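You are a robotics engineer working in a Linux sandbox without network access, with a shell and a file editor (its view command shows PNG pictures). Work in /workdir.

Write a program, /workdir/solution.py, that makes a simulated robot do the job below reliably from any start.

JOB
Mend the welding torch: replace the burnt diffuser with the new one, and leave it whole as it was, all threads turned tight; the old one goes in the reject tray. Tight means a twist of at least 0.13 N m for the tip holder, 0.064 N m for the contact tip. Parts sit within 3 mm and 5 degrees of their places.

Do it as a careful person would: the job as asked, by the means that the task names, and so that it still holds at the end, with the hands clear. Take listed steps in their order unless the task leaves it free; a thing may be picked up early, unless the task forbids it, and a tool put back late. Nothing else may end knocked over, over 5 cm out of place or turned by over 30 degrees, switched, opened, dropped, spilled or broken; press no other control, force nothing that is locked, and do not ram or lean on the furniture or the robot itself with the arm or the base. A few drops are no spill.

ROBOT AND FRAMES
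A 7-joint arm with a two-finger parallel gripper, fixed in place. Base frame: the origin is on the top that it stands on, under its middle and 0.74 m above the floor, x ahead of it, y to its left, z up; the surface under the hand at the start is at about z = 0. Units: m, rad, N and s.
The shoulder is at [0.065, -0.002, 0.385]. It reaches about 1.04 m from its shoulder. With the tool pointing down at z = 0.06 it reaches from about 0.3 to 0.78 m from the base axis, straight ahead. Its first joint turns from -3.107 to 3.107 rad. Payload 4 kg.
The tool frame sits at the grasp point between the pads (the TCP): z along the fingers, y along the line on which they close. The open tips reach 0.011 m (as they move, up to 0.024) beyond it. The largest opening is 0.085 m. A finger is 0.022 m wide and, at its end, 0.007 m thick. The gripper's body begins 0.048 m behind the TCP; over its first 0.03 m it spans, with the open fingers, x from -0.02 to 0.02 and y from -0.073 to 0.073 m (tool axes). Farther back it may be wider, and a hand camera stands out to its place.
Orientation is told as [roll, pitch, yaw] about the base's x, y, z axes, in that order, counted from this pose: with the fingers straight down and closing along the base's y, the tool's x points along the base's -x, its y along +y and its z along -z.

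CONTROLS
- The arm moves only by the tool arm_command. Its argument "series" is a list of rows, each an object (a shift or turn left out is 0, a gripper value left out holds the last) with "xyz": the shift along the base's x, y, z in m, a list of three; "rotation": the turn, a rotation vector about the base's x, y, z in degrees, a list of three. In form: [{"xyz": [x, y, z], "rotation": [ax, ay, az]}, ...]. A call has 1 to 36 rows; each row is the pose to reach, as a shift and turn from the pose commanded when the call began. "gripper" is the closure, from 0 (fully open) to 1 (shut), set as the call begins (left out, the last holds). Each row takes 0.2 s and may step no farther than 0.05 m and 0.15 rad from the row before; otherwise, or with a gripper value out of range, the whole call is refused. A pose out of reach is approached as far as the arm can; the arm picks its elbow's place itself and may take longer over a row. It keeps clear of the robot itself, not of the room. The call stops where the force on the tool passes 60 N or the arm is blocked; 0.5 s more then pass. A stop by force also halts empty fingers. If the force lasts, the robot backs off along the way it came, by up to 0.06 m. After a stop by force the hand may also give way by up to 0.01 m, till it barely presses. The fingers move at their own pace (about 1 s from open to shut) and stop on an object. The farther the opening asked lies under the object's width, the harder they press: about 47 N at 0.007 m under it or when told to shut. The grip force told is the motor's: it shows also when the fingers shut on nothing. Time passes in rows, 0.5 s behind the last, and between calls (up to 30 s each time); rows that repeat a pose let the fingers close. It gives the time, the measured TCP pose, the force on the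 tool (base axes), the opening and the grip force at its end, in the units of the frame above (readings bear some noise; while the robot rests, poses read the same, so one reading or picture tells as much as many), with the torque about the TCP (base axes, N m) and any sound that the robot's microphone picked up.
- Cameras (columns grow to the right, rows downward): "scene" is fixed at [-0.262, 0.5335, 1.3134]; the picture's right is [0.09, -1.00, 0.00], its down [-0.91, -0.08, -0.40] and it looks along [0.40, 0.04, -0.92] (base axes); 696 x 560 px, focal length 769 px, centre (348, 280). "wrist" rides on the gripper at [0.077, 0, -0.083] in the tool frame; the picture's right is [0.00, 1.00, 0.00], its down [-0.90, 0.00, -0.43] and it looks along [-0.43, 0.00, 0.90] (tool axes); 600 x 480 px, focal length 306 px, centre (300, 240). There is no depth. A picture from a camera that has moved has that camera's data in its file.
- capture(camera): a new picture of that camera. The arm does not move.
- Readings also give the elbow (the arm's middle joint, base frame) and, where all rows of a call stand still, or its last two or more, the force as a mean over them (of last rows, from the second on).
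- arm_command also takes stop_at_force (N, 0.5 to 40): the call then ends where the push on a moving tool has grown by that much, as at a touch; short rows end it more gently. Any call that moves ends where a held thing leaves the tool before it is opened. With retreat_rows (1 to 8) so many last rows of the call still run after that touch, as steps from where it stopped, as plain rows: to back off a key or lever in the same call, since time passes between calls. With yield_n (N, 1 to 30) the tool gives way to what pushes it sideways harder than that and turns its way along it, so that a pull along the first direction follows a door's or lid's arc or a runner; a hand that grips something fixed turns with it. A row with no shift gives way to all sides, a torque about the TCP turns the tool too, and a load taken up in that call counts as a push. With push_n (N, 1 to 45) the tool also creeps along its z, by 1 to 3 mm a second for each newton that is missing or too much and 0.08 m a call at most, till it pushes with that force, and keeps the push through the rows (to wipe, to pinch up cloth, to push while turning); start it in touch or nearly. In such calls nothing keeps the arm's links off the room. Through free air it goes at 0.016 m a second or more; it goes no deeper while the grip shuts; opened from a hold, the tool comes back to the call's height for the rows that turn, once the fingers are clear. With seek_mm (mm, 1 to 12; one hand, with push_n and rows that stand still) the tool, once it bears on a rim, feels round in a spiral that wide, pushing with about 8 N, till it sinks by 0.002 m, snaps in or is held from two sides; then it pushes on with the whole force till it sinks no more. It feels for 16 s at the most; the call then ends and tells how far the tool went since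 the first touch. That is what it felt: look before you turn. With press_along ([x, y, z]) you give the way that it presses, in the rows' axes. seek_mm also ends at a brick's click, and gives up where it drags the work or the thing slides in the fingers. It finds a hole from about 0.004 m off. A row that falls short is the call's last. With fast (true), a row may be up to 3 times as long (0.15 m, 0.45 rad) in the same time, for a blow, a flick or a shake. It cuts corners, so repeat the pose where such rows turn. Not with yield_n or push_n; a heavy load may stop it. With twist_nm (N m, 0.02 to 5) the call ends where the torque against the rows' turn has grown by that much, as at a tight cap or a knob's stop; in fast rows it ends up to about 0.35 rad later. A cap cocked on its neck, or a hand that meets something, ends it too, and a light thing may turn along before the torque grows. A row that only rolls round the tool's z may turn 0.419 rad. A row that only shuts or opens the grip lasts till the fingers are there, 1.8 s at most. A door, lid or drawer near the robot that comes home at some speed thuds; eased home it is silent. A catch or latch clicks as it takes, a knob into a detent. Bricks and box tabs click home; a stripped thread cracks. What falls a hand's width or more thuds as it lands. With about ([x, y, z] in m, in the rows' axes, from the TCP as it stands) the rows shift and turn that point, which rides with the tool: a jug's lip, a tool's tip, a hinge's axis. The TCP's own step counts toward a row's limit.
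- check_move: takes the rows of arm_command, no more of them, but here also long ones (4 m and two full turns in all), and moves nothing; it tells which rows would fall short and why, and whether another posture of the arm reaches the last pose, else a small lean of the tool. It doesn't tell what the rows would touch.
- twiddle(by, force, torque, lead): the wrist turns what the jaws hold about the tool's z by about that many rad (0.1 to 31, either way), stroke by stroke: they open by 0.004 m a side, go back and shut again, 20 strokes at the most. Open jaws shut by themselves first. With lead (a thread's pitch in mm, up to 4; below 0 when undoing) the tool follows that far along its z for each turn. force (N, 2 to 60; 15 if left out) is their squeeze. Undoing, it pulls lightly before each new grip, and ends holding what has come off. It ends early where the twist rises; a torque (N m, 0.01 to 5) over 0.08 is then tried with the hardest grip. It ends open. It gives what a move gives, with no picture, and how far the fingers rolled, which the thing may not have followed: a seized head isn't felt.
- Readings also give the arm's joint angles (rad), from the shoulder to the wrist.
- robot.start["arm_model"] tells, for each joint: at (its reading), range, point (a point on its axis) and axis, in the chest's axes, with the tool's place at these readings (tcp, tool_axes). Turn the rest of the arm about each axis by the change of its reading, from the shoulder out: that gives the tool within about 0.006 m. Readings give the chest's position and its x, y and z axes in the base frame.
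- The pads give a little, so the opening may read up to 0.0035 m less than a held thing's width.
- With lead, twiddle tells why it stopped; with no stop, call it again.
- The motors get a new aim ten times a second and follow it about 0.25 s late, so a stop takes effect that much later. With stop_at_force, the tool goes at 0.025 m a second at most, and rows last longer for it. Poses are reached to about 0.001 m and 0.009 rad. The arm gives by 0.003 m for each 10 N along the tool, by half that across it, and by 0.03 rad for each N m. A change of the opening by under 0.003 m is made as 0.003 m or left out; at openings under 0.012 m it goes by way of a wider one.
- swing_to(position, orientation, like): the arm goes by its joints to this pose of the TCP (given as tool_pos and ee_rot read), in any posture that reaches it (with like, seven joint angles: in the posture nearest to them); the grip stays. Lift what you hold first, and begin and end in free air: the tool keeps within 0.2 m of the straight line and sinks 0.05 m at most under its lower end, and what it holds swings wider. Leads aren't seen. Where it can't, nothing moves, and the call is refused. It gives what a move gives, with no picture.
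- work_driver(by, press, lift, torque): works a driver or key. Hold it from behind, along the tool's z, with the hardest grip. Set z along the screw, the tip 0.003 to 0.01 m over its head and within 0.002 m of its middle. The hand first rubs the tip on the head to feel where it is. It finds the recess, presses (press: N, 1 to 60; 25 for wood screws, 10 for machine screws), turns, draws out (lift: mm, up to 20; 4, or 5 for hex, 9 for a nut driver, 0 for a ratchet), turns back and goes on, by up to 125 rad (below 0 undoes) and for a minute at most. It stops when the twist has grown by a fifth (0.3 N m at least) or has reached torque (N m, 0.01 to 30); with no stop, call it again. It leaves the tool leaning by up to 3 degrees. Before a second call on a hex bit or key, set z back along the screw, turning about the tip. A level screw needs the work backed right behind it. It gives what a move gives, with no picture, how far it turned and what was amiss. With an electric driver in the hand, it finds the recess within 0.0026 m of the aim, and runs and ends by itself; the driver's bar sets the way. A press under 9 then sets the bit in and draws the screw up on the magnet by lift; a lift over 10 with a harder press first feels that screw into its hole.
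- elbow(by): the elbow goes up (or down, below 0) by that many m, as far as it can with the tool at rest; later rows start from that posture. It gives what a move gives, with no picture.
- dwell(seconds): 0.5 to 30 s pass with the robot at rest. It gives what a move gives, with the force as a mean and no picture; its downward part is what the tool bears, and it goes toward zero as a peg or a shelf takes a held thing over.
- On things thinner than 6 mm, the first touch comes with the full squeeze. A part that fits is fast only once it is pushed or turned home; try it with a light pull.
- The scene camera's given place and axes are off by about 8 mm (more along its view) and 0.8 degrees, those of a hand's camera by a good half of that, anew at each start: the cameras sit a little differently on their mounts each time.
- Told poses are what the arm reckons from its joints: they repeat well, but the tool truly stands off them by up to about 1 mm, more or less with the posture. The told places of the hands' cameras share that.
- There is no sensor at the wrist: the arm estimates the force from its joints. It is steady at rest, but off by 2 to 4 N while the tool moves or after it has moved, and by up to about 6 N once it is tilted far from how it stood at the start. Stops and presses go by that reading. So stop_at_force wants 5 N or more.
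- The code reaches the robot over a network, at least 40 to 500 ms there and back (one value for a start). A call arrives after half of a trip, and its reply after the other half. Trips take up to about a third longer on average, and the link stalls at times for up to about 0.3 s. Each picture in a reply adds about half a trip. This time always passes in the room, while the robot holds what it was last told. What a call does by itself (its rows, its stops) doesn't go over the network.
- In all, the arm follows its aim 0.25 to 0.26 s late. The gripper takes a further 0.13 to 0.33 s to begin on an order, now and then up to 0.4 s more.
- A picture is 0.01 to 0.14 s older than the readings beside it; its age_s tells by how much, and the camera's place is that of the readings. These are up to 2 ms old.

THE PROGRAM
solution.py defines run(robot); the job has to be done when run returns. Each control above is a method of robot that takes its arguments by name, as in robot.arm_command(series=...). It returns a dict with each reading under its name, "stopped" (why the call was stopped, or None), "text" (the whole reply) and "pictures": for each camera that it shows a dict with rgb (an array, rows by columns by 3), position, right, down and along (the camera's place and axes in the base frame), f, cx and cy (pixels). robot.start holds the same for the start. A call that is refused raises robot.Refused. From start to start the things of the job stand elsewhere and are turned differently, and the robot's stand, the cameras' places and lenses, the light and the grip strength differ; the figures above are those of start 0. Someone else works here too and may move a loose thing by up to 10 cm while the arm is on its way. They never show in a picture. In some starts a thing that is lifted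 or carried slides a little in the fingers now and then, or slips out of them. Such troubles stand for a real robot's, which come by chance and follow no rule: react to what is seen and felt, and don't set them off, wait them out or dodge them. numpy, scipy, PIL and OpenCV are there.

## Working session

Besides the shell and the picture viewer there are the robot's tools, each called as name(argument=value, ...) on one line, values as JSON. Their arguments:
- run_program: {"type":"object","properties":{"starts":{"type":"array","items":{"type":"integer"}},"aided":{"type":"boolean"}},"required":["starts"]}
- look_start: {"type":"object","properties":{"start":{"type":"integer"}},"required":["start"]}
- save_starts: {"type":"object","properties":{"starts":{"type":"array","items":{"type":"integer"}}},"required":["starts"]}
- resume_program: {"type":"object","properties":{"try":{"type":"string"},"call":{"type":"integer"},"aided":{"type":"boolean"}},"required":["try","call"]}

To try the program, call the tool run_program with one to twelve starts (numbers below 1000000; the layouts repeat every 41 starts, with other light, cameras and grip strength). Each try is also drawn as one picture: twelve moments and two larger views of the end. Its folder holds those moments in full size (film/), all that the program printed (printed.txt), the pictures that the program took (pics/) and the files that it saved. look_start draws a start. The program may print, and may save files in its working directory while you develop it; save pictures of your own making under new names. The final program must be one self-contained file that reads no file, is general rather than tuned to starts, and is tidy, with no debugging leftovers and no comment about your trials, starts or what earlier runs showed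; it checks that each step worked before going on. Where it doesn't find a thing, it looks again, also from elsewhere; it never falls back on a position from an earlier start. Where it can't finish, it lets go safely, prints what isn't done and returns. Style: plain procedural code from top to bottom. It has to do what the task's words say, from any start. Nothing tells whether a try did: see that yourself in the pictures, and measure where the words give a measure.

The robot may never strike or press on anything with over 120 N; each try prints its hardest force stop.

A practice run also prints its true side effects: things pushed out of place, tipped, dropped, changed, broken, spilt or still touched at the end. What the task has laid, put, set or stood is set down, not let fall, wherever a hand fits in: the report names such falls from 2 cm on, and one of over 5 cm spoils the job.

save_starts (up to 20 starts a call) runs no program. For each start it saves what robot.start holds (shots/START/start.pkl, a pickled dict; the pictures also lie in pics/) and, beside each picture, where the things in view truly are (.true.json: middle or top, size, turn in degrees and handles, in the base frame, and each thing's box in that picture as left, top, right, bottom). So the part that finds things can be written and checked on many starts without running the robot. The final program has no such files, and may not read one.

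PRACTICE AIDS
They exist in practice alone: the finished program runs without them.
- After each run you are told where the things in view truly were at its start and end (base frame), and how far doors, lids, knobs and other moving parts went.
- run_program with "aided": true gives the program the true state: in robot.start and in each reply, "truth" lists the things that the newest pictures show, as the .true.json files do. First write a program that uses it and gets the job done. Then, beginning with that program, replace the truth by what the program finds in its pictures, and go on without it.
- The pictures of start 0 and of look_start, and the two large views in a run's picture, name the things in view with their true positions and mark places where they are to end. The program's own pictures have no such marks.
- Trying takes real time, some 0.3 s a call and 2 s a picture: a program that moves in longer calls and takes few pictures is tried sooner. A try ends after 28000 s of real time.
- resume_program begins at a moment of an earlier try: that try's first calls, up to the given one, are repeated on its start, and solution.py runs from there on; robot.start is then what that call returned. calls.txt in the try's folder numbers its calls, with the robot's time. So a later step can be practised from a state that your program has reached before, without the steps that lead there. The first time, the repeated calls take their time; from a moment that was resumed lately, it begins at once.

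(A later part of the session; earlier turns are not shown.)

```bash
cd /workdir && ls && cat mk.sh && wc -l src/* && cat src/00_head.py src/10_shapes.py
```

```text
__pycache__
cases.txt
devlib.py
devwrap.py
dv.py
ed.py
exp.py
main.py
mk.sh
mont.py
mounts014.pkl
pics
runs
sb.sh
sheet.py
shots
solution.py
src
start0
survey.py
t1.py
t10.py
t11.py
t12.py
t13.py
t14.py
t15.py
t16.py
t17.py
t18.py
t19.py
t2.py
t20.py
t21.py
t22.py
t23.py
t24.py
t25.py
t26.py
t27.py
t28.py
t29.py
t3.py
t30.py
t31.py
t4.py
t5.py
t6.py
t7.py
t8.py
t9.py
tr.sh
v
x1.py
x2.py
x3.py
x4.py
x5.py
#!/bin/sh
# mk.sh [final | testfile]
cd /workdir
if [ "$1" = final ]; then cat src/*.py | grep -v 'job\["robot"\].note(' > solution.py; else cat src/*.py devwrap.py $1 > solution.py; fi
python -m py_compile solution.py
   22 src/00_head.py
   97 src/10_shapes.py
   50 src/20_camera.py
   54 src/30_rings.py
   58 src/40_colours.py
   92 src/45_things.py
  204 src/50_arm.py
  191 src/60_find.py
  286 src/70_handle.py
  190 src/80_torch.py
   61 src/90_run.py
 1305 total
from contextlib import suppress
from itertools import combinations, product

import cv2
import numpy as np
from scipy.optimize import least_squares
from scipy.spatial.transform import Rotation

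# The arm and the hand (m); the elbow sways aside by so much for each radian that the hand swivels.
SHOULDER = np.array([0.06, 0.0, 0.385])
UPPER_ARM, FOREARM, WRIST_TO_TCP, ELBOW_SWAY = 0.42, 0.314, 0.31, 0.06
FULL_OPENING, FINGER_END = 0.085, 0.0235

# Ways of working (m, rad).
HIGH, HOVER, PLAY, PUSH = 0.38, 0.06, 0.018, 0.06
SWIVEL_LIMIT, TRIES = 2.4, 20
SWIVELS, LEANS = (0.0, 0.8, -0.8, 1.6, -1.6), (0.0, 0.2, -0.2, 0.35, -0.35, 0.5, -0.5, 0.7, -0.7, 0.9, -0.9)
QUARTER_TURNS = [(lean, lean - np.pi / 2) for lean in (0.67, 0.76, 0.57)]
LOOKOUTS = [(0, 0), (0.14, 0.14), (-0.14, 0.14), (-0.14, -0.14), (0.14, -0.14), (0, 0)]
CALIBRATION_VIEWS = [(HIGH, 0.0, (0, 0)), (0.33, 1.8, (0.03, 0)), (0.21, 1.8, (0, 0)), (0.21, 0.0, (0, 0)),
                     (0.28, 0.0, (0, 0.03)), (0.21, -1.8, (0, 0)), (0.33, -1.8, (-0.03, -0.03))]


# ---------------------------------------------------------------- shapes and clearance

def wrap(angle):
    return (angle + np.pi) % (2 * np.pi) - np.pi


def turned(heading, lean=0.0):
    """Axes turned by heading about the vertical, then leant about their own y."""
    return Rotation.from_euler("ZY", [heading, lean]).as_matrix()


def tool_axes(pose):
    """The tool's axes at a pose: x, y, z, the heading of the camera's side, the hand's lean to that side."""
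    return turned(pose[3], pose[4]) * [1, -1, -1]


def lattice(xs, ys, zs, step):
    """Points through a block, given by its three ranges."""
    ticks = [np.linspace(low, high, int(np.ceil(abs(high - low) / step)) + 1) for low, high in (xs, ys, zs)]
    return np.stack(np.meshgrid(*ticks), -1).reshape(-1, 3)


def outline(xs, ys, z, step=0.012):
    """Points round a level rectangle."""
    sides = [(xs, (y, y)) for y in ys] + [((x, x), ys) for x in xs]
    return np.vstack([lattice(along_x, along_y, (z, z), step) for along_x, along_y in sides])


def circle(radius, z, count=16):
    angles = np.arange(count) * 2 * np.pi / count
    return np.stack([radius * np.cos(angles), radius * np.sin(angles), 0 * angles + z], -1)


def finger_points(opening):
    """Points on the links of the finger at the tool's +y, link by link."""
    inner = opening / 2
    end = FINGER_END - 0.0125 * (opening / FULL_OPENING) ** 2.5
    return [lattice((-0.011, 0.011), (inner, inner + 0.008), (end - 0.038, end), 0.006),
            lattice((-0.014, 0.014), (inner + 0.004, inner + 0.02), (end - 0.05, end - 0.03), 0.01),
            lattice((-0.02, 0.02), (inner + 0.004, inner + 0.032), (-0.048, end - 0.05), 0.01),
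            lattice((-0.02, 0.02), (0, 0.064 + 0.1 * opening), (-0.095, -0.048), 0.014)]


def hand_points(opening):
    """Points on the fingers, the palm, the wrist and what they carry, in the tool's axes."""
    finger = np.vstack(finger_points(opening))
    palm = [circle(0.04 if z > -0.13 else 0.048, z, 20) for z in np.arange(-0.078, -0.34, -0.02)]
    fittings = [lattice((0.06, 0.1), (-0.02, 0.02), (-0.112, -0.072), 0.014),
                lattice((0.04, 0.06), (-0.01, 0.01), (-0.125, -0.095), 0.014),
                lattice((0.05, 0.09), (-0.046, 0.046), (-0.19, -0.135), 0.03),
                lattice((-0.065, -0.04), (-0.034, 0.034), (-0.135, -0.08), 0.016)]
    return np.vstack([finger, finger * [1, -1, 1]] + palm + fittings)


def solid(place, xs, ys, zs, rounding=0.0, lean=0.0):
    """A block with rounded edges, given by its ranges about a place (x, y, heading)."""
    low, high = np.array([xs, ys, zs], float).T
    axes = turned(place[2], lean)
    return np.array([place[0], place[1], 0.0]) + axes @ (low + high) / 2, axes, (high - low) / 2, rounding


def corners(centre, axes, half, rounding):
    return centre + (lattice((-1, 1), (-1, 1), (-1, 1), 2) * (half + rounding)) @ axes.T


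def distance(points, solids):
    """Each point's distance from the nearest solid; below zero inside one."""
    nearest = np.full(np.shape(points)[:-1], 1.0)
    for centre, axes, half, rounding in solids:
        beyond = np.abs((points - centre) @ axes) - half
        apart = np.linalg.norm(np.maximum(beyond, 0), axis=-1) + np.minimum(beyond.max(-1), 0)
        nearest = np.minimum(nearest, apart - rounding)
    return nearest


def clearance(poses, points, solids):
    """The least distance between the solids and points that ride with the tool through these poses."""
    return distance(np.array([pose[:3] + points @ tool_axes(pose).T for pose in poses]), solids).min()


def azimuth(point):
    return np.arctan2(point[1] - SHOULDER[1], point[0] - SHOULDER[0])


def in_reach(pose, walls):
    """Whether the arm takes this pose with its elbow up and off the walls, and its wrist bent the plain way."""
    along = tool_axes(pose)[:, 2]
    to_wrist = pose[:3] - WRIST_TO_TCP * along - SHOULDER
    span = np.linalg.norm(to_wrist)
    if not 0.26 < span < 0.715:
        return False
    droop = np.arccos((span ** 2 + FOREARM ** 2 - UPPER_ARM ** 2) / (2 * span * FOREARM)) - np.arcsin(to_wrist[2] / span)
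    forearm, left, over = turned(np.arctan2(to_wrist[1], to_wrist[0]), droop).T
    elbow = SHOULDER + to_wrist - FOREARM * forearm - ELBOW_SWAY * (pose[3] - azimuth(pose)) * left
    return forearm @ along > np.cos(1.95) and over @ along < 0.2 - 0.5 * abs(pose[4]) and distance(elbow, walls) > 0.06
```

```bash
cd /workdir && cat src/50_arm.py src/60_find.py
```

```text
# ---------------------------------------------------------------- moving and looking

class Setback(Exception):
    """A step went wrong, and may be tried again."""


class Unfinished(Exception):
    """The job can't be carried on."""


job = {}


def upright(point, z, swivel=0.0):
    """The pose that points down over this point, with the camera turned by swivel from the outward side."""
    return np.array([point[0], point[1], z, azimuth(point) + swivel, 0.0])


def raised(pose, by):
    return pose + [0, 0, by, 0, 0]


def backed(pose, by):
    """The pose drawn back along the fingers."""
    return pose - [*(by * tool_axes(pose)[:, 2]), 0, 0]


def note(reply, aim=None):
    """Takes in a reply's readings and where the tool was sent; gives why the call was stopped, or ''."""
    tcp, axes = np.array(reply["tool_pos"]), Rotation.from_euler("xyz", reply["ee_rot"]).as_matrix() * [-1, 1, -1]
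    rough = azimuth(tcp) + reply["joint angles"][6]
    heading = rough + wrap(np.arctan2(-axes[0, 1], axes[1, 1]) + np.pi - rough)
    arrived = aim is not None and not reply["stopped"] and np.linalg.norm(aim - tcp) < 0.002
    job.update(reply=reply, axes=axes, width=reply["grip_width"], aim=0.75 * aim + 0.25 * tcp if arrived else tcp,
               pose=np.array([*tcp, heading, np.arctan2(-axes[2, 0], -axes[2, 2])]))
    return reply["stopped"] or ""


def command(rows, **options):
    """Runs arm rows; a part that has left the fingers is a setback."""
    stopped = note(job["robot"].arm_command(series=rows, **options), job["aim"] + rows[-1].get("xyz", 0.0))
    held = job["held"]
    if held and (job["width"] < held["width"] - 0.004 or "left the tool" in stopped):
        job["held"], job["parts"][held["name"]] = None, None
        job["last seen"][held["name"]] = job["pose"][:3]
        job["fallen"].add(held["name"])
        raise Setback(f"the {held['name']} slipped out of the fingers")
    return stopped


def rows_to(poses):
    return [{"xyz": (pose[:3] - job["aim"]).tolist(),
             "rotation": Rotation.from_matrix(tool_axes(pose) @ job["axes"].T).as_rotvec(degrees=True).tolist()}
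            for pose in poses]


def glide(poses, pace=0.04, **options):
    """Moves straight from pose to pose, pace metres a row at most, and gives why it was stopped."""
    path = []
    for start, end in zip([job["pose"]] + poses, poses):
        change = end - start
        count = int(np.ceil(max(np.linalg.norm(change[:3]) / pace, np.linalg.norm(change[3:]) / 0.12, 1)))
        path += [start + change * (i + 1) / count for i in range(count)]
    rows = rows_to(path[:24])
    stopped = command(rows + rows[-1:], **options)
    return stopped if stopped or len(path) <= 24 else glide(path[24:], 1.1 * pace, **options)


def move(poses, pace=0.035):
    """Moves through free air; being stopped or falling short is a setback."""
    stopped = glide(poses, pace)
    short = job["pose"] - poses[-1]
    job["knocks"] += bool(stopped)
    if stopped and job["knocks"] > 3:
        raise Unfinished("the arm keeps running into something")
    if stopped or np.linalg.norm(short[:3]) > 0.01 or abs(short[4]) > 0.06:
        raise Setback(f"the arm did not get through ({stopped or 'it fell short'})")


def lower(goal, pace=0.002):
    """Goes gently down to the goal or to a touch, and tells whether it touched."""
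    last = 1.0
    while glide([goal], pace, stop_at_force=6):
        if job["pose"][2] > last - 0.0007:
            return True
        last, pace = job["pose"][2], 0.0015
    return job["pose"][2] > goal[2] + 0.0015


def set_fingers(opening):
    closure = float(np.clip(1 - opening / FULL_OPENING, 0, 1))
    note(job["robot"].arm_command(series=[{"xyz": [0, 0, 0]}], gripper=closure), job["aim"])


def raise_elbow():
    """Brings the elbow back up where it has swung out to one side."""
    wrist = job["pose"][:3] - WRIST_TO_TCP * job["axes"][:, 2]
    if abs((job["reply"]["elbow"] - SHOULDER) @ turned(azimuth(wrist))[:, 1]) > 0.13:
        note(job["robot"].elbow(by=0.3), job["aim"])


def unwind_wrist():
    """Where the wrist has turned over, which hampers its swivel, swings it back in free air."""
    roll, bend = job["reply"]["joint angles"][4:6]
    if bend < 0 and abs(roll) > np.pi / 2:
        free = upright(SHOULDER + 0.36 * turned(azimuth(job["things"].get("torch", job["pose"])))[:, 0], 0.34)
        swivel = job["pose"][3] - azimuth(job["pose"])
        glide([raised(job["pose"], max(0.3 - job["pose"][2], 0)), upright(free, free[2], swivel)])
        orientation = Rotation.from_matrix(tool_axes(free) * [-1, 1, -1]).as_euler("xyz")
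        note(job["robot"].swing_to(position=free[:3].tolist(), orientation=orientation.tolist(),
                                   like=[float(free[3]), 0.2, 0.0, 1.85, 0.0, 1.1, 0.0]))


def back_off():
    """Draws the hand out along its fingers, far enough to clear the torch; empty fingers loosen first."""
    if not job["held"]:
        set_fingers(job["width"] + 0.008)
    raise_elbow()
    if job["pose"][2] < 0.26:
        move([backed(job["pose"], 0.015 + PARTS[job["held"]["name"]]["clear"] if job["held"] else 0.07)], 0.012)


def obstacles(without=None):
    """The solids of everything that is known to stand about, but for one part."""
    solids = [STAND] + job["walls"]
    solids += [solid(place, *shape) for name, place in job["things"].items() for shape in THINGS[name]["solids"]]
    for name, lie in job["parts"].items():
        if lie is not None and name != without:
            for low, high, radius in PARTS[name]["profile"]:
                half = np.array([0.7 * radius, 0.7 * radius, (high - low) / 2 - 0.3 * radius])
                solids.append((lie["foot"] + lie["axes"][:, 2] * (low + high) / 2, lie["axes"], half, 0.3 * radius))
    return solids


def held_points():
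    """Points on the held part, in the tool's axes."""
    held = job["held"]
    return held["foot"] + part_points(held["name"]) @ held["axes"].T if held else np.zeros((0, 3))


def moving_points():
    return np.vstack([hand_points(job["width"]), held_points()])


def travel(goal, floor=0.0):
    """Goes to the goal round the base, above the floor level and any loose part, and upright while it turns."""
    unwind_wrist()
    raise_elbow()
    start, points, solids = job["pose"], moving_points(), obstacles()
    if np.linalg.norm(goal[:2] - start[:2]) > 0.04:
        floor = max(floor, PARTS["nozzle"]["height"] + 0.012 + points[:, 2].max())
    turn, leans = abs(goal[3] - start[3]), np.abs([start[4], goal[4]])
    count = int(max(np.linalg.norm(goal[:3] - start[:3]) / 0.025, (turn + leans.sum()) / 0.115)) + 2
    path = np.linspace(start, goal, count)
    if turn > 0.3:
        swept, stages = np.linspace(0, turn + leans.sum(), count), np.cumsum([0, leans[0], turn, leans[1]])
        path[:, 3] = np.interp(swept, stages[1:3], [start[3], goal[3]])
        path[:, 4] = np.interp(swept, stages, [start[4], 0, 0, goal[4]])
    out = path[1:-1, :2] - SHOULDER[:2]
    path[1:-1, :2] += out * np.maximum(0.28 / np.linalg.norm(out, axis=1, keepdims=True) - 1, 0)
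    margin = min(0.02, 0.7 * clearance([start, goal], points, solids))
    for level in np.arange(max(floor, min(start[2], goal[2])), 0.6, 0.02):
        path[:, 2] = np.linspace(max(start[2], level), max(goal[2], level), count)
        if level > 0.34 or clearance(path, points, solids) >= margin:
            break
    move(list(path) + [goal])


def arm_takes(poses):
    """Whether the robot says that it reaches these poses, coming from above the first."""
    unwind_wrist()
    out = min(np.linalg.norm(poses[0][:2] - SHOULDER[:2]), 0.62) * turned(azimuth(poses[0]))[:, 0]
    above = upright(SHOULDER + out, max(poses[0][2], 0.2))
    reply = job["robot"].check_move(series=rows_to([(job["pose"] + above) / 2, above] + poses))
    return "would fall short" not in reply


def torch_blockers():
    """The torch's tall pieces, which hide what is behind them."""
    shapes = THINGS["torch"]["solids"][1:3] + [((-0.013, 0.013), (-0.013, 0.013), (0.075, 0.177))]
    return [corners(*solid(job["things"]["torch"], *shape)) for shape in shapes]


def look(blockers=()):
    """A picture from the wrist camera."""
    picture = job["robot"].capture(camera="wrist")["pictures"]["wrist"]
    links = [job["pose"][:3] + link * [1, side, 1] @ job["axes"].T for link in finger_points(job["width"]) for side in (1, -1)]
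    return make_shot(picture, job["mount"], links + list(blockers))


def look_round(point, z):
    """Pictures of a point from three sides, taken from the level z or as near to it as there is room."""
    shots, points, solids = [], moving_points(), obstacles()
    home = job["things"]["torch"][:2]
    side = np.sign(job["pose"][3] - azimuth(job["pose"])) or 1.0
    for swivel in (1.4 * side, 0.0, -1.4 * side):
        poses = [upright(point[:2] + share * (home - point[:2]), z + rise, swivel)
                 for share in np.arange(0, 1.01, 0.1) for rise in np.arange(0, 0.13, 0.02)]
        poses.sort(key=lambda pose: pose[2] + 1.5 * np.linalg.norm(pose[:2] - point[:2]))
        roomy = (pose for pose in poses if in_reach(pose, job["walls"]) and clearance([pose], points, solids) > 0.025)
        travel(next((pose for pose in roomy if arm_takes([pose])), upright(home, 0.3, swivel)))
        shots.append(look(torch_blockers()))
    return shots

# ---------------------------------------------------------------- finding things and parts

def find_torch():
    """Finds the torch roughly: in the scene picture, or else with the hand drawn in and turned about."""
    shots = [make_shot(job["robot"].capture(camera="scene")["pictures"]["scene"])]
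    for swivel in (1.5, 0.0, -1.5, None):
        place, score = max((fit_clues([shot], THINGS["torch"]["clues"], (0, 0), 0.9) for shot in shots), key=lambda fit: fit[1])
        if score > (0.78 if swivel is not None else 0.6):
            job["things"]["torch"] = place
            return
        if swivel is not None:
            travel(upright(SHOULDER + 0.29 * turned(azimuth(job["pose"]))[:, 0], HIGH + 0.05, swivel), HIGH)
            shots = [make_shot(job["robot"].capture(camera="scene")["pictures"]["scene"]), look()]
    raise Unfinished("the torch was not found")


def calibrate():
    """Sights the nozzle's mouth from many sides, which gives the camera's true mount and the torch's axis."""
    nozzle = PARTS["nozzle"]
    mouth = np.array([*job["things"]["torch"][:2], nozzle["seat"] + nozzle["height"]])
    shots, sightings = [], []
    for z, swivel, shift in CALIBRATION_VIEWS:
        travel(upright(mouth[:2] + shift, z, swivel), min(z, job["pose"][2]))
        shots.append(look())
        centre = measure(shots[-1], mouth, "nozzle", 0.025 if sightings else 0.06)
        if centre is not None:
            mouth = mouth if sightings else centre
            sightings.append((shots[-1], project(shots[-1], centre)))
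        elif not sightings:
            raise Setback("the nozzle was not seen on the torch")

    def misses(guess):
        pixels = [project(remounted(shot, guess[:6]), [*guess[6:], mouth[2]]) - seen for shot, seen in sightings]
        return np.concatenate(pixels + [60 * guess[:3], 40 * guess[3:6]])

    fit = least_squares(misses, np.r_[np.zeros(6), mouth[:2]], x_scale=0.001, loss="soft_l1")
    if len(sightings) < 6 or np.abs(fit.fun[:-6]).max() > 1.5:
        raise Setback("the sightings of the nozzle don't agree")
    job["mount"] = fit.x[:6]
    shots = [remounted(shot, job["mount"]) for shot in shots if shot["origin"][2] > 0.33]
    heading = fit_clues([dict(shot) for shot in shots], THINGS["torch"]["clues"], fit.x[6:], 0.01)[0][2]
    job["things"]["torch"] = np.array([*fit.x[6:], heading])
    job["survey"] = [{**shot, "blockers": shot["blockers"] + torch_blockers()} for shot in shots]


def find_walls():
    """Takes the bench's edges behind the leaflet for walls."""
    torch = job["things"]["torch"]
    grid = level_grid([torch[0], torch[1], 0], 0.7, 0.01)
    bench = agreement(job["survey"], [("bench", 1.0, circle(0.01, 0, 4))], grid.reshape(-1, 3)).reshape(grid.shape[:2])
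    bench = cv2.morphologyEx(np.uint8(bench > 0.6), cv2.MORPH_OPEN, np.ones((3, 3), np.uint8))
    hull = cv2.approxPolyDP(cv2.convexHull(np.float32(grid[bench > 0][:, :2])), 0.01, True)[:, 0]
    back = job["things"]["leaflet"][2] if "leaflet" in job["things"] else torch[2] - np.pi / 2
    edges = [(*end, np.arctan2(start[0] - end[0], end[1] - start[1])) for start, end in zip(hull, np.roll(hull, -1, 0))]
    job["walls"] = [solid(edge, (0, 1), (-2, 2), (0, 2)) for edge in edges if abs(wrap(edge[2] - back)) < 0.7]


def update_things(shots):
    """Looks for the loose things whose places are in view or unknown, and gives the names of those seen."""
    found = []
    for name in ("tray", "peg block", "tip block", "leaflet"):
        clues, place = THINGS[name]["clues"], job["things"].get(name)
        if place is None or agreement(shots, [("seen", 1.0, clues[1][2])], place[None])[0] > 0.85:
            place, score = fit_clues(shots, clues, *((job["things"]["torch"], 0.45) if place is None else (place, 0.13)))
            if score > 0.62:
                job["things"][name] = place
                found.append(name)
    return found


def standing(foot, heading=0.0):
    """How a part lies: the middle of its foot, and axes whose z runs from there to its top."""
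    return {"foot": np.array(foot, float), "axes": turned(heading)}


def end_for_end(name, lie):
    return {"foot": lie["foot"] + PARTS[name]["height"] * lie["axes"][:, 2], "axes": lie["axes"] * [1, -1, -1]}


def measure(shot, guess, name, reach, end="face"):
    """The centre of the part's upper end on the guess's level, or None where it isn't seen."""
    face = PARTS[name][end]
    centre, score = spot_face(shot, np.array(guess, float), face, reach)
    centre, radii, share = fit_face(shot, centre, face)
    sized = all(abs(radius - edge[0]) < 0.0011 for radius, edge in zip(radii, face))
    job["robot"].note("measure", name, round(score + share, 2), radii)
    return centre if sized and score + share > PARTS[name]["sure"] else None


def likely_spots(shots, name, centre):
    """Spots about the centre, on the torch's side of the robot, that show a lone patch of the part's colour."""
    part, torch = PARTS[name], job["things"]["torch"]
    clues = [(part["colour"], 1.0, circle(0.35 * part["width"], 0.014, 8)),
             (part["colour"], -1.5, circle(0.6 * part["height"] + 0.014, 0.01)), ("bench", 0.3, circle(0.07, 0))]
    spots = level_grid([centre[0], centre[1], 0], 0.4, 0.004).reshape(-1, 3)
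    spots = spots[(spots @ turned(azimuth(torch))[:, 0] > 0.1) & (np.linalg.norm(spots, axis=1) < 0.9)]
    spots = spots[agreement(shots, clues[:1], spots) > 0.3]
    taken = [shape for shape in obstacles(name) if shape[0][2] > 0.012]
    if part["colour"] == "metal" and "tray" in job["things"]:
        taken.append(solid(job["things"]["tray"], (-0.075, 0.075), (-0.06, 0.06), (0, 0.03)))
    spots = spots[distance(spots + [0, 0, 0.015], taken) > 0.002]
    scores, found = agreement(shots, clues, spots) if len(spots) else [], []
    for index in np.argsort(scores)[::-1]:
        if scores[index] > 0.3 and all(np.linalg.norm(spots[index] - spot) > 0.03 for spot in found):
            found.append(spots[index])
    return found[:4]


def right_way_round(shots, lie, doubt):
    """The diffuser's lie, end for end where its gas holes show nearer the other end beyond this doubt (0 to 1)."""
    axis, ring = lie["axes"][:, 2], circle(1.0, 0.0, 120) @ lie["axes"].T
    other = end_for_end("new diffuser", lie)
    bands = np.array([lie["foot"] + GAS_HOLES * axis, other["foot"] - GAS_HOLES * axis])[:, None] + ring * DIFFUSER["width"] / 2
    darker = []
    for shot in shots:
        sight, pixels = np.cross(axis, np.cross(shot["origin"] - lie["foot"], axis)), project(shot, bands)
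        visible = (ring @ sight > 0.55 * np.linalg.norm(sight)) & (sample(colours(shot)["seen"], pixels).min(0) == 1)
        here, there = np.log(10 + sample(shot["rgb"][..., 1], pixels))[:, visible]
        darker += list(here - there - np.median(here - there)) if visible.any() else []
    job["robot"].note("holes", np.sum(np.power(darker, 3)) / np.sum(np.abs(darker) ** 3))
    return other if np.sum(np.power(darker, 3)) > doubt * np.sum(np.abs(darker) ** 3) else lie


def seen_standing(shots, name, spot):
    """How the part stands near the spot, by its upper end in two pictures or more, or None."""
    height = PARTS[name]["height"]
    for end in (end for end in ("face", "heel") if end in PARTS[name]):
        sightings = [(shot, measure(shot, [spot[0], spot[1], height + 0.004], name, 0.03, end)) for shot in shots]
        sightings = [(shot, centre) for shot, centre in sightings if centre is not None]
        for some in [*combinations(sightings, 3), *combinations(sightings, 2)]:
            top, miss = crossing(some)
            job["robot"].note("standing?", name, end, top, miss, len(some))
            if miss < 0.0006 * len(some) and -0.003 < top[2] - height < 0.018:
                lie = standing([top[0], top[1], max(top[2] - height, 0)])
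                return lie if end == "face" else end_for_end(name, lie)
    return None


def seen_lying(shots, name, spot, bar):
    """How the part lies on its side near the spot, or None where its clues agree by less than the bar."""
    part, fits = PARTS[name], []
    for level in (0.0, 0.005, 0.01):
        clues = lying_clues(name, level)
        place, score = fit_clues(shots, clues, spot, 0.04, 0.004)
        reversed_place = place + (part["height"] - 2 * part["waist"]) * turned(place[2])[:, 0] + [0, 0, np.pi]
        fits += [(place, score, level), (*refine(shots, clues, reversed_place, 0.004), level)]
    place, score, level = max(fits, key=lambda fit: fit[1])
    job["robot"].note("lying?", name, place, score, level, [round(fit[1], 2) for fit in fits])
    if score < bar:
        return None
    axes = turned(place[2], np.pi / 2)
    return {"foot": [place[0], place[1], level + part["width"] / 2] - part["waist"] * axes[:, 2], "axes": axes}


def examine(name, spot, again):
    """Looks closely at a spot, and gives how the part stands or lies there, or None; a second look asks for less."""
    shots = look_round(spot, 0.125)
    update_things(shots)
    stands = seen_standing(shots, name, spot)
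    lie = stands or seen_lying(shots, name, spot, (0.68 if "face" in PARTS[name] else 0.55) - 0.07 * again)
    if lie and name == "new diffuser" and (name in job["fallen"] or not stands):
        return right_way_round(shots, lie, 0.4 if stands else 0.0)
    return lie


def remember(name, lie):
    job["parts"][name] = lie
    job["last seen"][name] = lie["foot"] + lie["axes"][:, 2] * PARTS[name]["waist"]


def find(name):
    """Finds a loose part: where it was last seen, else near there, else from lookouts all round."""
    last, lie = job["last seen"].get(name), job["parts"].get(name)
    centre = job["things"]["torch"] if last is None else last
    spots = likely_spots(job["survey"], name, centre) if last is None else [last] if lie else []
    job["parts"][name], empty = None, []
    for shift in LOOKOUTS + [None]:
        for spot in spots:
            looks = sum(np.linalg.norm(spot[:2] - other[:2]) < 0.02 for other in empty)
            if looks < 2:
                lie = examine(name, spot, looks > 0)
                if lie:
                    remember(name, lie)
                    return lie
                empty.append(spot)
        if shift is not None:
            shots = look_round(centre[:2] + shift, 0.3)
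            update_things(shots)
            spots = likely_spots(shots, name, centre[:2] + shift)
            job["robot"].note("spots", np.round(spots, 3).tolist())
    raise Unfinished(f"the {name} was not found")
```

```bash
cd /workdir && cat src/70_handle.py
```

```text
# ---------------------------------------------------------------- picking up and setting down

def pose_at(tips, level, heading, lean):
    """The pose whose fingertips end at this point, or as much higher as keeps them off the level."""
    pose = np.array([tips[0], tips[1], max(tips[2], level + 0.0028 + 0.011 * abs(np.sin(lean))), heading, lean])
    pose[:3] -= FINGER_END * tool_axes(pose)[:, 2]
    return pose


def headings(point, base, count):
    """So many headings evenly round from the base, those that turn the camera outward at this point first."""
    swivels = wrap(base - azimuth(point) + 2 * np.pi * np.arange(count) / count)
    return [azimuth(point) + swivel for swivel in sorted(swivels, key=abs)]


def plain_grips(tips, level, ways, width):
    """Grips at a point, upright before leaning and centred before set aside, that leave a part lying as it did."""
    return [(pose_at(tips + aside * np.cos(lean) * turned(way)[:, 0], level, way, lean), width, lean)
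            for lean in LEANS for aside in (0.0, 0.006, -0.006) for way in ways]


def standing_grips(name, lie):
    """Ways to grip a part that is on end; one that is upside down is to be laid on its side."""
    part, inverted = PARTS[name], lie["axes"][2, 2] < 0
    base = lie["foot"] - [0, 0, part["height"] * inverted]
    tips = base + [0, 0, part["grip"]]
    ways = headings(base, job["flats"], 6) if name == "tip holder" else headings(base, azimuth(base), 24)
    turns = [QUARTER_TURNS[0], QUARTER_TURNS[0][::-1]] if inverted else []
    laying = [(pose_at(tips, base[2], way, first), part["width"], then) for first, then in turns for way in ways]
    return laying + plain_grips(tips, base[2], ways, part["width"])


def raising_grips(name, lie):
    """Ways to grip a lying part aslant, so that a quarter turn of the hand stands it up."""
    part, foot, axis = PARTS[name], lie["foot"], lie["axes"][:, 2]
    level, ahead = foot[2] - part["width"] / 2, np.arctan2(axis[1], axis[0])
    tips, found = foot + axis * part["waist"] - [0, 0, 0.006], []
    for leans in QUARTER_TURNS:
        for way in headings(foot, ahead, 2):
            first, then = leans if np.cos(way - ahead) > 0 else leans[::-1]
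            found.append((pose_at(tips, level, way, first), part["width"], then))
    return found


def shifting_grips(name, lie):
    """Ways to grip a lying part so as to lay it down elsewhere: across it, by its ends, or anyhow if it is scrap."""
    part, foot, axis = PARTS[name], lie["foot"], lie["axes"][:, 2]
    level, ahead = foot[2] - part["width"] / 2, np.arctan2(axis[1], axis[0])
    stations = [part["waist"], 0.012, 0.058] if name == "nozzle" else [part["waist"]]
    found = [grip for floor in (level, foot[2] - 0.004) for station in stations
             for grip in plain_grips(foot + axis * station - [0, 0, 0.006], floor, headings(foot, ahead, 2), part["width"])]
    middle = foot + axis * part["height"] / 2 - [0, 0, 0.006]
    if "diffuser" in name:
        found += plain_grips(middle, level, headings(foot, ahead + np.pi / 2, 2), part["height"])
    if "face" not in part:
        found += plain_grips(middle, level, headings(foot, ahead, 24), part["width"])
    return sorted(found, key=lambda grip: abs(grip[2]) > 0.55)


def on_end(lie):
    return abs(lie["axes"][2, 2]) > 0.7


def has_room(pose, points, solids, room):
    """Whether the hand gets to a pose, down and then along the fingers, with this much room; not where it has failed."""
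    hover = backed(pose, HOVER)
    way = [backed(pose, by) for by in (0.008, 0.018, 0.03, 0.045)] + [raised(hover, by) for by in (0, 0.02, 0.04, 0.08, 0.13)]
    return (abs(pose[3] - azimuth(pose)) < SWIVEL_LIMIT and in_reach(pose, job["walls"]) and in_reach(hover, job["walls"])
            and not any(np.all(np.abs(pose - other) < [0.01, 0.01, 0.01, 0.2, 0.05]) for other in job["failed"])
            and clearance([pose], points, solids) >= room and clearance(way, points, solids) >= room
            and arm_takes([hover, pose]))


def plan_grip(name, lie):
    """The best grip with room for the fingers (pose, width gripped, lean to set down in, opening), or None."""
    solids = obstacles(name)
    if on_end(lie):
        grips = standing_grips(name, lie)
    else:
        grips = (raising_grips(name, lie) if "face" in PARTS[name] else []) + shifting_grips(name, lie)
    for play, room in ((PLAY, 0.0035), (0.012, 0.0025), (0.008, 0.0015)):
        points = {width: hand_points(width + play) for width in {grip[1] for grip in grips}}
        for pose, width, lean in grips:
            if has_room(pose, points[width], solids, room):
                return pose, width, lean, width + play
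    return None


def plan_push(name, lie):
    """The first and last pose of a push with the shut fingertips that leaves a part more room or nearer, or None."""
    skin, axis = lie["foot"] + part_points(name) @ lie["axes"].T, lie["axes"][:, 2]
    middle, level = skin.mean(0), skin[:, 2].min()
    points, others, solids = hand_points(0.0), obstacles(name), obstacles()

    def room(shift):
        return distance(skin + shift + [0, 0, 0.002], others).min()

    def ease(way):
        return min(room(PUSH * way), 0.04) - max(np.linalg.norm((middle + PUSH * way - SHOULDER)[:2]) - 0.7, 0)

    ways = [turned(heading)[:, 0] for heading in headings(middle, np.arctan2(axis[1], axis[0]), 8)]
    ways = [way for way in ways if min(room(by * way) for by in np.linspace(0, PUSH, 7)) > min(room(0.0), 0) - 0.002]
    for way in sorted(ways, key=ease, reverse=True):
        behind = middle - way * ((middle - skin) @ way).max()
        sides = headings(middle, np.arctan2(way[1], way[0]), 4)
        for lean, heading, floor, gap in product(LEANS, sides, (level, level + 0.01), (0.016, 0.025, 0.035)):
            first = pose_at((behind - gap * way) * [1, 1, 0], floor, heading, lean)
            last = first + [*(way * (PUSH + gap - 0.01)), 0, 0]
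            if (in_reach(last, job["walls"]) and clearance(np.linspace(first, last, 7), points, others) > 0.002
                    and has_room(first, points, solids, 0.002)):
                return first, last
    return None


def push_clear(name, lie):
    """Pushes a part that the fingers can't get round a little way along the bench, where that can be done."""
    push = plan_push(name, lie)
    job["robot"].note("push", push)
    job["failed"].clear()
    if push:
        set_fingers(0.0)
        travel(backed(push[0], HOVER))
        if not lower(push[0], 0.003):
            glide([push[1]], 0.003, stop_at_force=8)
            job["last seen"][name] = job["last seen"][name] + (job["pose"] - push[0])[:3] * 0.8
        move([backed(job["pose"], HOVER)], 0.012)


def take_over(name, lie):
    """Notes that the part, lying so, now rides with the fingers."""
    job["parts"][name] = None
    job["held"] = {"name": name, "width": job["width"], "foot": job["axes"].T @ (lie["foot"] - job["pose"][:3]),
                   "axes": job["axes"].T @ lie["axes"], "lean": 0.0}


def close_on(name, lie, width):
    """Shuts the fingers on a part, and tells whether it is between them."""
    set_fingers(width - 0.007)
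    if abs(job["width"] - width) < 0.0035:
        take_over(name, lie)
    return job["held"] is not None


def held_at(pose):
    """How the held part lies when the tool is at this pose."""
    return {"foot": pose[:3] + tool_axes(pose) @ job["held"]["foot"], "axes": tool_axes(pose) @ job["held"]["axes"]}


def let_go():
    """Opens the fingers round the held part, and notes where it is left."""
    name = job["held"]["name"]
    remember(name, held_at(job["pose"]))
    job["held"] = None
    if name == "tip holder":
        job["flats"] = job["pose"][3] + (np.pi / 6 if job["width"] > ACROSS_CORNERS else 0)
    set_fingers(job["width"] + PLAY)


def lift(name, lie):
    """Lifts a loose part, and tells whether it is held upright and in line with the fingers."""
    grip = plan_grip(name, lie) if len(job["failed"]) < 3 else None
    if grip is None:
        push_clear(name, lie)
        raise Setback(f"the fingers could not get round the {name}")
    pose, width, lean, opening = grip
    job["robot"].note("grip", pose, width, lean, opening)
    job["failed"].append(pose)
    set_fingers(opening)
    travel(backed(pose, HOVER))
    if lie["axes"][2, 2] > 0.7:
        top = measure(look(), lie["foot"] + [0, 0, PARTS[name]["height"]], name, 0.006)
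        if top is None:
            raise Setback(f"the {name} is no longer where it was")
        pose[:2] += top[:2] - lie["foot"][:2]
        lie["foot"][:2] = top[:2]
    move([backed(pose, 0.04)])
    if lower(pose, 0.003):
        raise Setback(f"the fingers met something beside the {name}")
    if not close_on(name, lie, width):
        raise Setback(f"the fingers missed the {name}")
    job["failed"].clear()
    job["held"]["lean"] = lean
    move([raised(pose, 0.003), raised(backed(pose, HOVER), 0.003)], 0.012)
    return job["held"]["axes"][2, 2] < -0.99 and abs(job["held"]["foot"][0]) < 0.003


def rest_pose(spot, lean, swivel=0.0):
    """The pose in which the held part rests on this spot."""
    pose = pose_at(spot, -1.0, azimuth(spot) + swivel, lean)
    pose[2] = spot[2] - (held_points() @ tool_axes(pose)[2]).min()
    return pose


def set_down(pose):
    """Lowers the held part at this pose till it rests, lets go and draws back."""
    job["failed"].append(pose)
    travel(raised(pose, HOVER))
    move([raised(pose, 0.02)], 0.01)
    if not lower(raised(pose, -0.016)):
        raise Setback(f"the {job['held']['name']} found nothing to rest on")
    job["failed"].clear()
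    let_go()
    move([backed(pose, HOVER)], 0.012)


def set_down_here():
    """Lowers the held part straight down till it rests, and lets go."""
    lower(raised(job["pose"], -job["pose"][2]), 0.004)
    let_go()


def handy(name, lie, points, solids):
    """Whether a part that is left so stands, or can be stood up with one grip."""
    return on_end(lie) or any(has_room(pose, points, solids, 0.01) for pose, _, _ in raising_grips(name, lie)[:2])


def park():
    """Sets the held part down on a bare spot of the bench, near the torch and with room all round."""
    name, lean = job["held"]["name"], job["held"]["lean"]
    torch, points, solids = job["things"]["torch"], hand_points(job["width"] + PLAY), obstacles()
    spots = level_grid([torch[0], torch[1], 0], 0.3, 0.02).reshape(-1, 3)
    spots = spots[agreement(job["survey"], [("bench", 1.0, np.vstack([circle(0.03, 0), circle(0.08, 0)]))], spots) > 0.7]
    spots = spots[np.abs(np.linalg.norm(spots[:, :2] - SHOULDER[:2], axis=1) - 0.48) < 0.12]
    spots = spots[distance(spots + [0, 0, 0.01], solids) > 0.06]
    others = [lie["foot"][:2] for lie in job["parts"].values() if lie] + [torch[:2]]
    apart = np.min([np.linalg.norm(spots[:, :2] - other, axis=1) for other in others], 0)
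    spots = spots[np.argsort(np.linalg.norm(spots[:, :2] - job["pose"][:2], axis=1) + 5 * np.maximum(0.13 - apart, 0))]
    for room in (0.035, 0.015):
        for pose in (rest_pose(spot, lean, swivel) for spot in spots for swivel in SWIVELS):
            if has_room(pose, points, solids, room) and handy(name, held_at(pose), points, solids):
                set_down(pose)
                return
    raise Unfinished(f"there is no free spot for the {name}")


def pick_up(name):
    """Gets a part plumb into the fingers, by way of setting it down better where it lies awkwardly."""
    for _ in range(5):
        if lift(name, find(name)):
            return
        park()
    raise Setback(f"the {name} would not stand")


def find_tray():
    """Looks for the tray afresh, from over its last place and then from round about."""
    centre = job["things"].pop("tray", job["things"]["torch"])
    for shift in LOOKOUTS:
        if "tray" in update_things(look_round(centre[:2] + shift, 0.24)):
            return job["things"]["tray"]
    raise Unfinished("the reject tray was not found")


def check_tray(shot):
    """Makes sure that the tray's rim, as far as it is in view, is where it was found."""
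    rim, tray = THINGS["tray"]["clues"][1][2], job["things"]["tray"]
    seen, coloured = (agreement([shot], [(mask, 1.0, rim)], tray[None])[0] for mask in ("seen", "metal"))
    job["robot"].note("tray", seen, coloured)
    if coloured < 0.7 * seen:
        raise Setback("the reject tray is not where it was seen")


def in_tray(point):
    tray = find_tray()
    return np.all(np.abs((point - tray) @ turned(tray[2]))[:2] < [0.06, 0.045])


def discard():
    """Sets the held part down in the near half of the tray, and checks that it is seen there."""
    name, tray = job["held"]["name"], find_tray()
    points, solids = hand_points(job["width"] + PLAY), obstacles()
    spot = [tray[0], tray[1], 0.004] - turned(azimuth(tray))[:, 0] * 0.02
    poses = (rest_pose(spot, -lean, swivel) for lean in np.arange(0, 0.8, 0.1) for swivel in SWIVELS)
    pose = next((pose for pose in poses if has_room(pose, points, solids, 0.003)), None)
    if pose is None:
        raise Unfinished("the reject tray is out of reach")
    travel(raised(pose, HOVER))
    check_tray(look())
    set_down(pose)
    shot, middle = look(), job["last seen"][name]
    check_tray(shot)
    dark = agreement([shot], [(PARTS[name]["colour"], 1.0, circle(0.007, middle[2]))], middle[None])[0]
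    job["robot"].note("dark", dark)
    if dark < 0.3:
        raise Setback(f"the {name} is not seen in the tray")
```

```bash
cd /workdir && cat src/80_torch.py src/90_run.py
```

```text
# ---------------------------------------------------------------- work on the torch

def seated(name, rise=0.0):
    """How a part stands when it is home on the torch, or so far above that."""
    return standing([*job["things"]["torch"][:2], PARTS[name]["seat"] + rise])


def seat_pose(name, heading=None):
    """The pose in which the fingers close on a part that is home on the torch."""
    foot = seated(name)["foot"]
    return pose_at(foot + [0, 0, PARTS[name]["grip"]], 0.0, azimuth(foot) if heading is None else heading, 0.0)


def grip_on_torch(name):
    """Shuts the fingers round a part's place on the torch, a hexagon by its flats; tells whether the part is there."""
    hexagon, width = name == "tip holder", PARTS[name]["width"]
    pose = seat_pose(name, headings(job["things"]["torch"], job["flats"], 6)[0] if hexagon else None)
    set_fingers(width + PLAY)
    travel(raised(pose, 0.07))
    move([raised(pose, 0.05)])
    if lower(pose, 0.004):
        raise Setback(f"the fingers met something on the way down to the {name}")
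    close_on(name, seated(name), width)
    for turn in (0.35, -0.35):
        if hexagon and job["held"] and job["width"] > ACROSS_CORNERS:
            let_go()
            move([pose + [0, 0, 0, turn, 0]])
            close_on(name, seated(name), width)
    return job["held"] is not None


def twiddle(z, **options):
    """One call of twiddle; unless the part came off, the open hand is then set on the torch's axis at the level z."""
    job["held"] = None
    stopped = note(job["robot"].twiddle(**options))
    if "come off" not in stopped:
        move([np.array([*job["things"]["torch"][:2], z, job["pose"][3], 0.0])])
    return stopped


def unscrew_holder():
    name, seat = "tip holder", seat_pose("tip holder")[2]
    for turns in range(1, 12):
        if "come off" in twiddle(seat + PITCH * min(turns, 6), by=-2 * np.pi, force=30, lead=-1000 * PITCH):
            take_over(name, seated(name, job["pose"][2] - seat))
            return
    raise Setback("the tip holder did not come off its thread")


def get_off_torch(name):
    """Takes a part off the torch, if it may be there; tells whether it is then in the fingers."""
    lie = job["parts"][name]
    if not job["held"] and (lie is None or lie["foot"][2] > 0.08):
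        if grip_on_torch(name):
            if name == "tip holder":
                unscrew_holder()
            move([raised(seat_pose(name, job["pose"][3]), PARTS[name]["clear"])], 0.008)
        else:
            job["parts"][name] = None
            back_off()
    return job["held"] is not None


def put_aside(name):
    """Takes a part off the torch and stands it on the bench, or else finds where it has fallen."""
    if get_off_torch(name):
        park()
    else:
        find(name)


def reject(name):
    """Gets a part into the reject tray, from the torch or from wherever it has fallen."""
    if not get_off_torch(name):
        find(name)
        if in_tray(job["last seen"][name]):
            return
        lift(name, find(name))
    discard()


def slide_in_hand(name):
    """How far the held part has slid along the fingers toward their tips, by where its top face is seen."""
    part, along = PARTS[name], job["axes"][:, 2]
    top = job["pose"][:3] + along * (FINGER_END + part["grip"] - part["height"])
    shot = look()
    centre = measure(shot, top, name, 0.011)
    if centre is not None:
        point, miss = on_line(shot, centre, top, along)
        job["robot"].note("slide", (point - top) @ along, miss)
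        if miss < 0.002 and abs((point - top) @ along) < 0.007:
            return (point - top) @ along
    raise Setback(f"the {name} sat askew in the fingers")


def slip_over(name):
    """Fetches a part and lowers it over the torch, feeling its way where it catches, till it is on."""
    part = PARTS[name]
    if get_off_torch(name):
        park()
    pick_up(name)
    travel(raised(seat_pose(name), part["clear"]))
    pose = raised(seat_pose(name), slide_in_hand(name))
    move([raised(pose, part["clear"] - 0.01)], 0.006)
    if not lower(raised(pose, -0.008), 0.003):
        raise Setback(f"the {name} found no seat")
    for _ in range(4):
        job["robot"].note("touch", job["pose"][:3] - pose[:3])
        if job["pose"][2] - pose[2] < part["proud"] + 0.005:
            break
        command([{"xyz": [0, 0, 0]}] * 3, push_n=8, seek_mm=4)
    if job["pose"][2] - pose[2] > part["proud"] + 0.005 or np.linalg.norm(job["pose"][:2] - pose[:2]) > 0.0025:
        raise Setback(f"the {name} did not go on")


def rise_on_torch(name):
    """How far above its seat the part's top face is seen on the torch's axis, or None."""
    top = seated(name, PARTS[name]["height"])["foot"]
    for swivel in (0.0, 1.2, -1.2):
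        travel(upright(top, top[2] + 0.045, swivel))
        shot = look()
        centre = measure(shot, top + [0, 0, 0.004], name, 0.01)
        if centre is not None:
            point, miss = on_line(shot, centre, top, np.array([0, 0, 1.0]))
            job["robot"].note("rise", point[2] - top[2], miss)
            if miss < 0.002:
                return point[2] - top[2]
    return None


def leave_seated(name, tolerance):
    """Rises from the part and checks that it sits home."""
    remember(name, seated(name))
    move([raised(seat_pose(name, job["pose"][3]), 0.06)], 0.012)
    rise = rise_on_torch(name)
    if rise is None or not -0.003 < rise < tolerance:
        raise Setback(f"the {name} is not on its seat")


def fit_diffuser(name):
    slip_over(name)
    let_go()
    leave_seated(name, 0.002)


def screw_on(name):
    """Starts the tip holder on its thread and turns it till the twist says that it is tight."""
    seat = seat_pose(name)[2]
    slip_over(name)
    for turns in range(1, 12):
        if "torque" in twiddle(seat + PITCH * max(6 - turns, 0), by=2 * np.pi, force=30, lead=1000 * PITCH, torque=0.3):
            leave_seated(name, 0.0015)
            return
    raise Setback(f"the {name} did not come tight")


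def tighten(name):
    """Turns the contact tip till its twist rises, and nips it up with the fingers shut hard."""
    pose = upright(job["things"]["torch"], TIP_GRIP)
    set_fingers(0.03)
    travel(raised(pose, 0.03))
    move([pose], 0.012)
    if not any("torque" in twiddle(TIP_GRIP, by=np.pi, force=30, lead=1.0, torque=0.12) for _ in range(8)):
        raise Setback(f"the {name} did not come tight")
    set_fingers(0.0)
    command([{"rotation": [0, 0, -2.0 * step]} for step in range(1, 16)])
    job["robot"].note("nip", job["reply"]["ft_torque"])
    set_fingers(0.03)
    move([raised(job["pose"], 0.04)], 0.012)


def push_on(name):
    """Slips the nozzle on, and presses on its rim with the fingertips, little by little, till it snaps home."""
    part = PARTS[name]
    slip_over(name)
    let_go()
    rim = raised(seat_pose(name), part["height"] - part["grip"])
    move([raised(rim, 0.015)], 0.012)
    set_fingers(0.014)
    lower(raised(rim, part["proud"]))
    rest, free, pushed = job["pose"][2], job["reply"]["force"][2], 0.0
    while pushed < 0.02 and job["reply"]["force"][2] - free < 40 and "snap" not in job["reply"]["text"]:
        command([{"xyz": [0, 0, -0.001]}, {"xyz": [0, 0, -0.002]}, {"xyz": [0, 0, -0.002]}])
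        pushed += 0.002
    snapped, back = "snap" in job["reply"]["text"], pushed - (rest - job["pose"][2])
    command([{"xyz": [0, 0, back * step / 4]} for step in range(1, 5)])
    move([raised(rim, 0.015)], 0.012)
    set_fingers(part["width"] + PLAY)
    leave_seated(name, 0.002 if snapped else 0.0007)

# ---------------------------------------------------------------- the job

def survey(name):
    """Finds the torch and what stands round it, and makes sure that the new part is there."""
    find_torch()
    calibrate()
    update_things(job["survey"])
    find_walls()
    job["robot"].note("things", job["things"], [(w[0][:2] - 0.5 * w[1][:2, 0], w[1][:2, 0]) for w in job["walls"]])
    job["flats"] = job["things"]["torch"][2] + np.pi / 2
    for part in ("burnt diffuser", "tip holder", "nozzle"):
        remember(part, seated(part))
    find(name)


STEPS = [(survey, "new diffuser", "find the torch and the new diffuser"),
         (put_aside, "nozzle", "pull the nozzle off"),
         (put_aside, "tip holder", "unscrew the tip holder"),
         (reject, "burnt diffuser", "put the burnt diffuser in the reject tray"),
         (fit_diffuser, "new diffuser", "fit the new diffuser"),
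         (screw_on, "tip holder", "screw the tip holder on tight"),
         (tighten, "contact tip", "tighten the contact tip"),
         (push_on, "nozzle", "push the nozzle on")]


def persist(step, name):
    """Runs a step, again after each setback."""
    for attempt in range(TRIES):
        try:
            if attempt:
                back_off()
            step(name)
            return
        except (Setback, job["robot"].Refused) as setback:
            print(f"Setback: {setback}.")
    raise Unfinished("it kept going wrong")


def stand_down():
    """Leaves off safely: what is held is set down, on a free spot or else right below, and the hand draws back."""
    for way_out in (back_off, park, set_down_here, back_off):
        if job["held"] or way_out is back_off:
            with suppress(Setback, Unfinished, job["robot"].Refused):
                way_out()


def run(robot):
    job.clear()
    job.update({"robot": robot, "mount": np.zeros(6), "held": None, "things": {}, "parts": {}, "last seen": {},
                "walls": [], "failed": [], "fallen": set(), "knocks": 0})
    note(robot.start)
    for index, (step, name, _) in enumerate(STEPS):
        try:
            persist(step, name)
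        except Unfinished as reason:
            stand_down()
            print(f"Stopped: {reason}. Not done: " + "; ".join(words for _, _, words in STEPS[index:]) + ".")
            return
    stand_down()
    print("The torch is mended, and the burnt diffuser is in the reject tray.")
```

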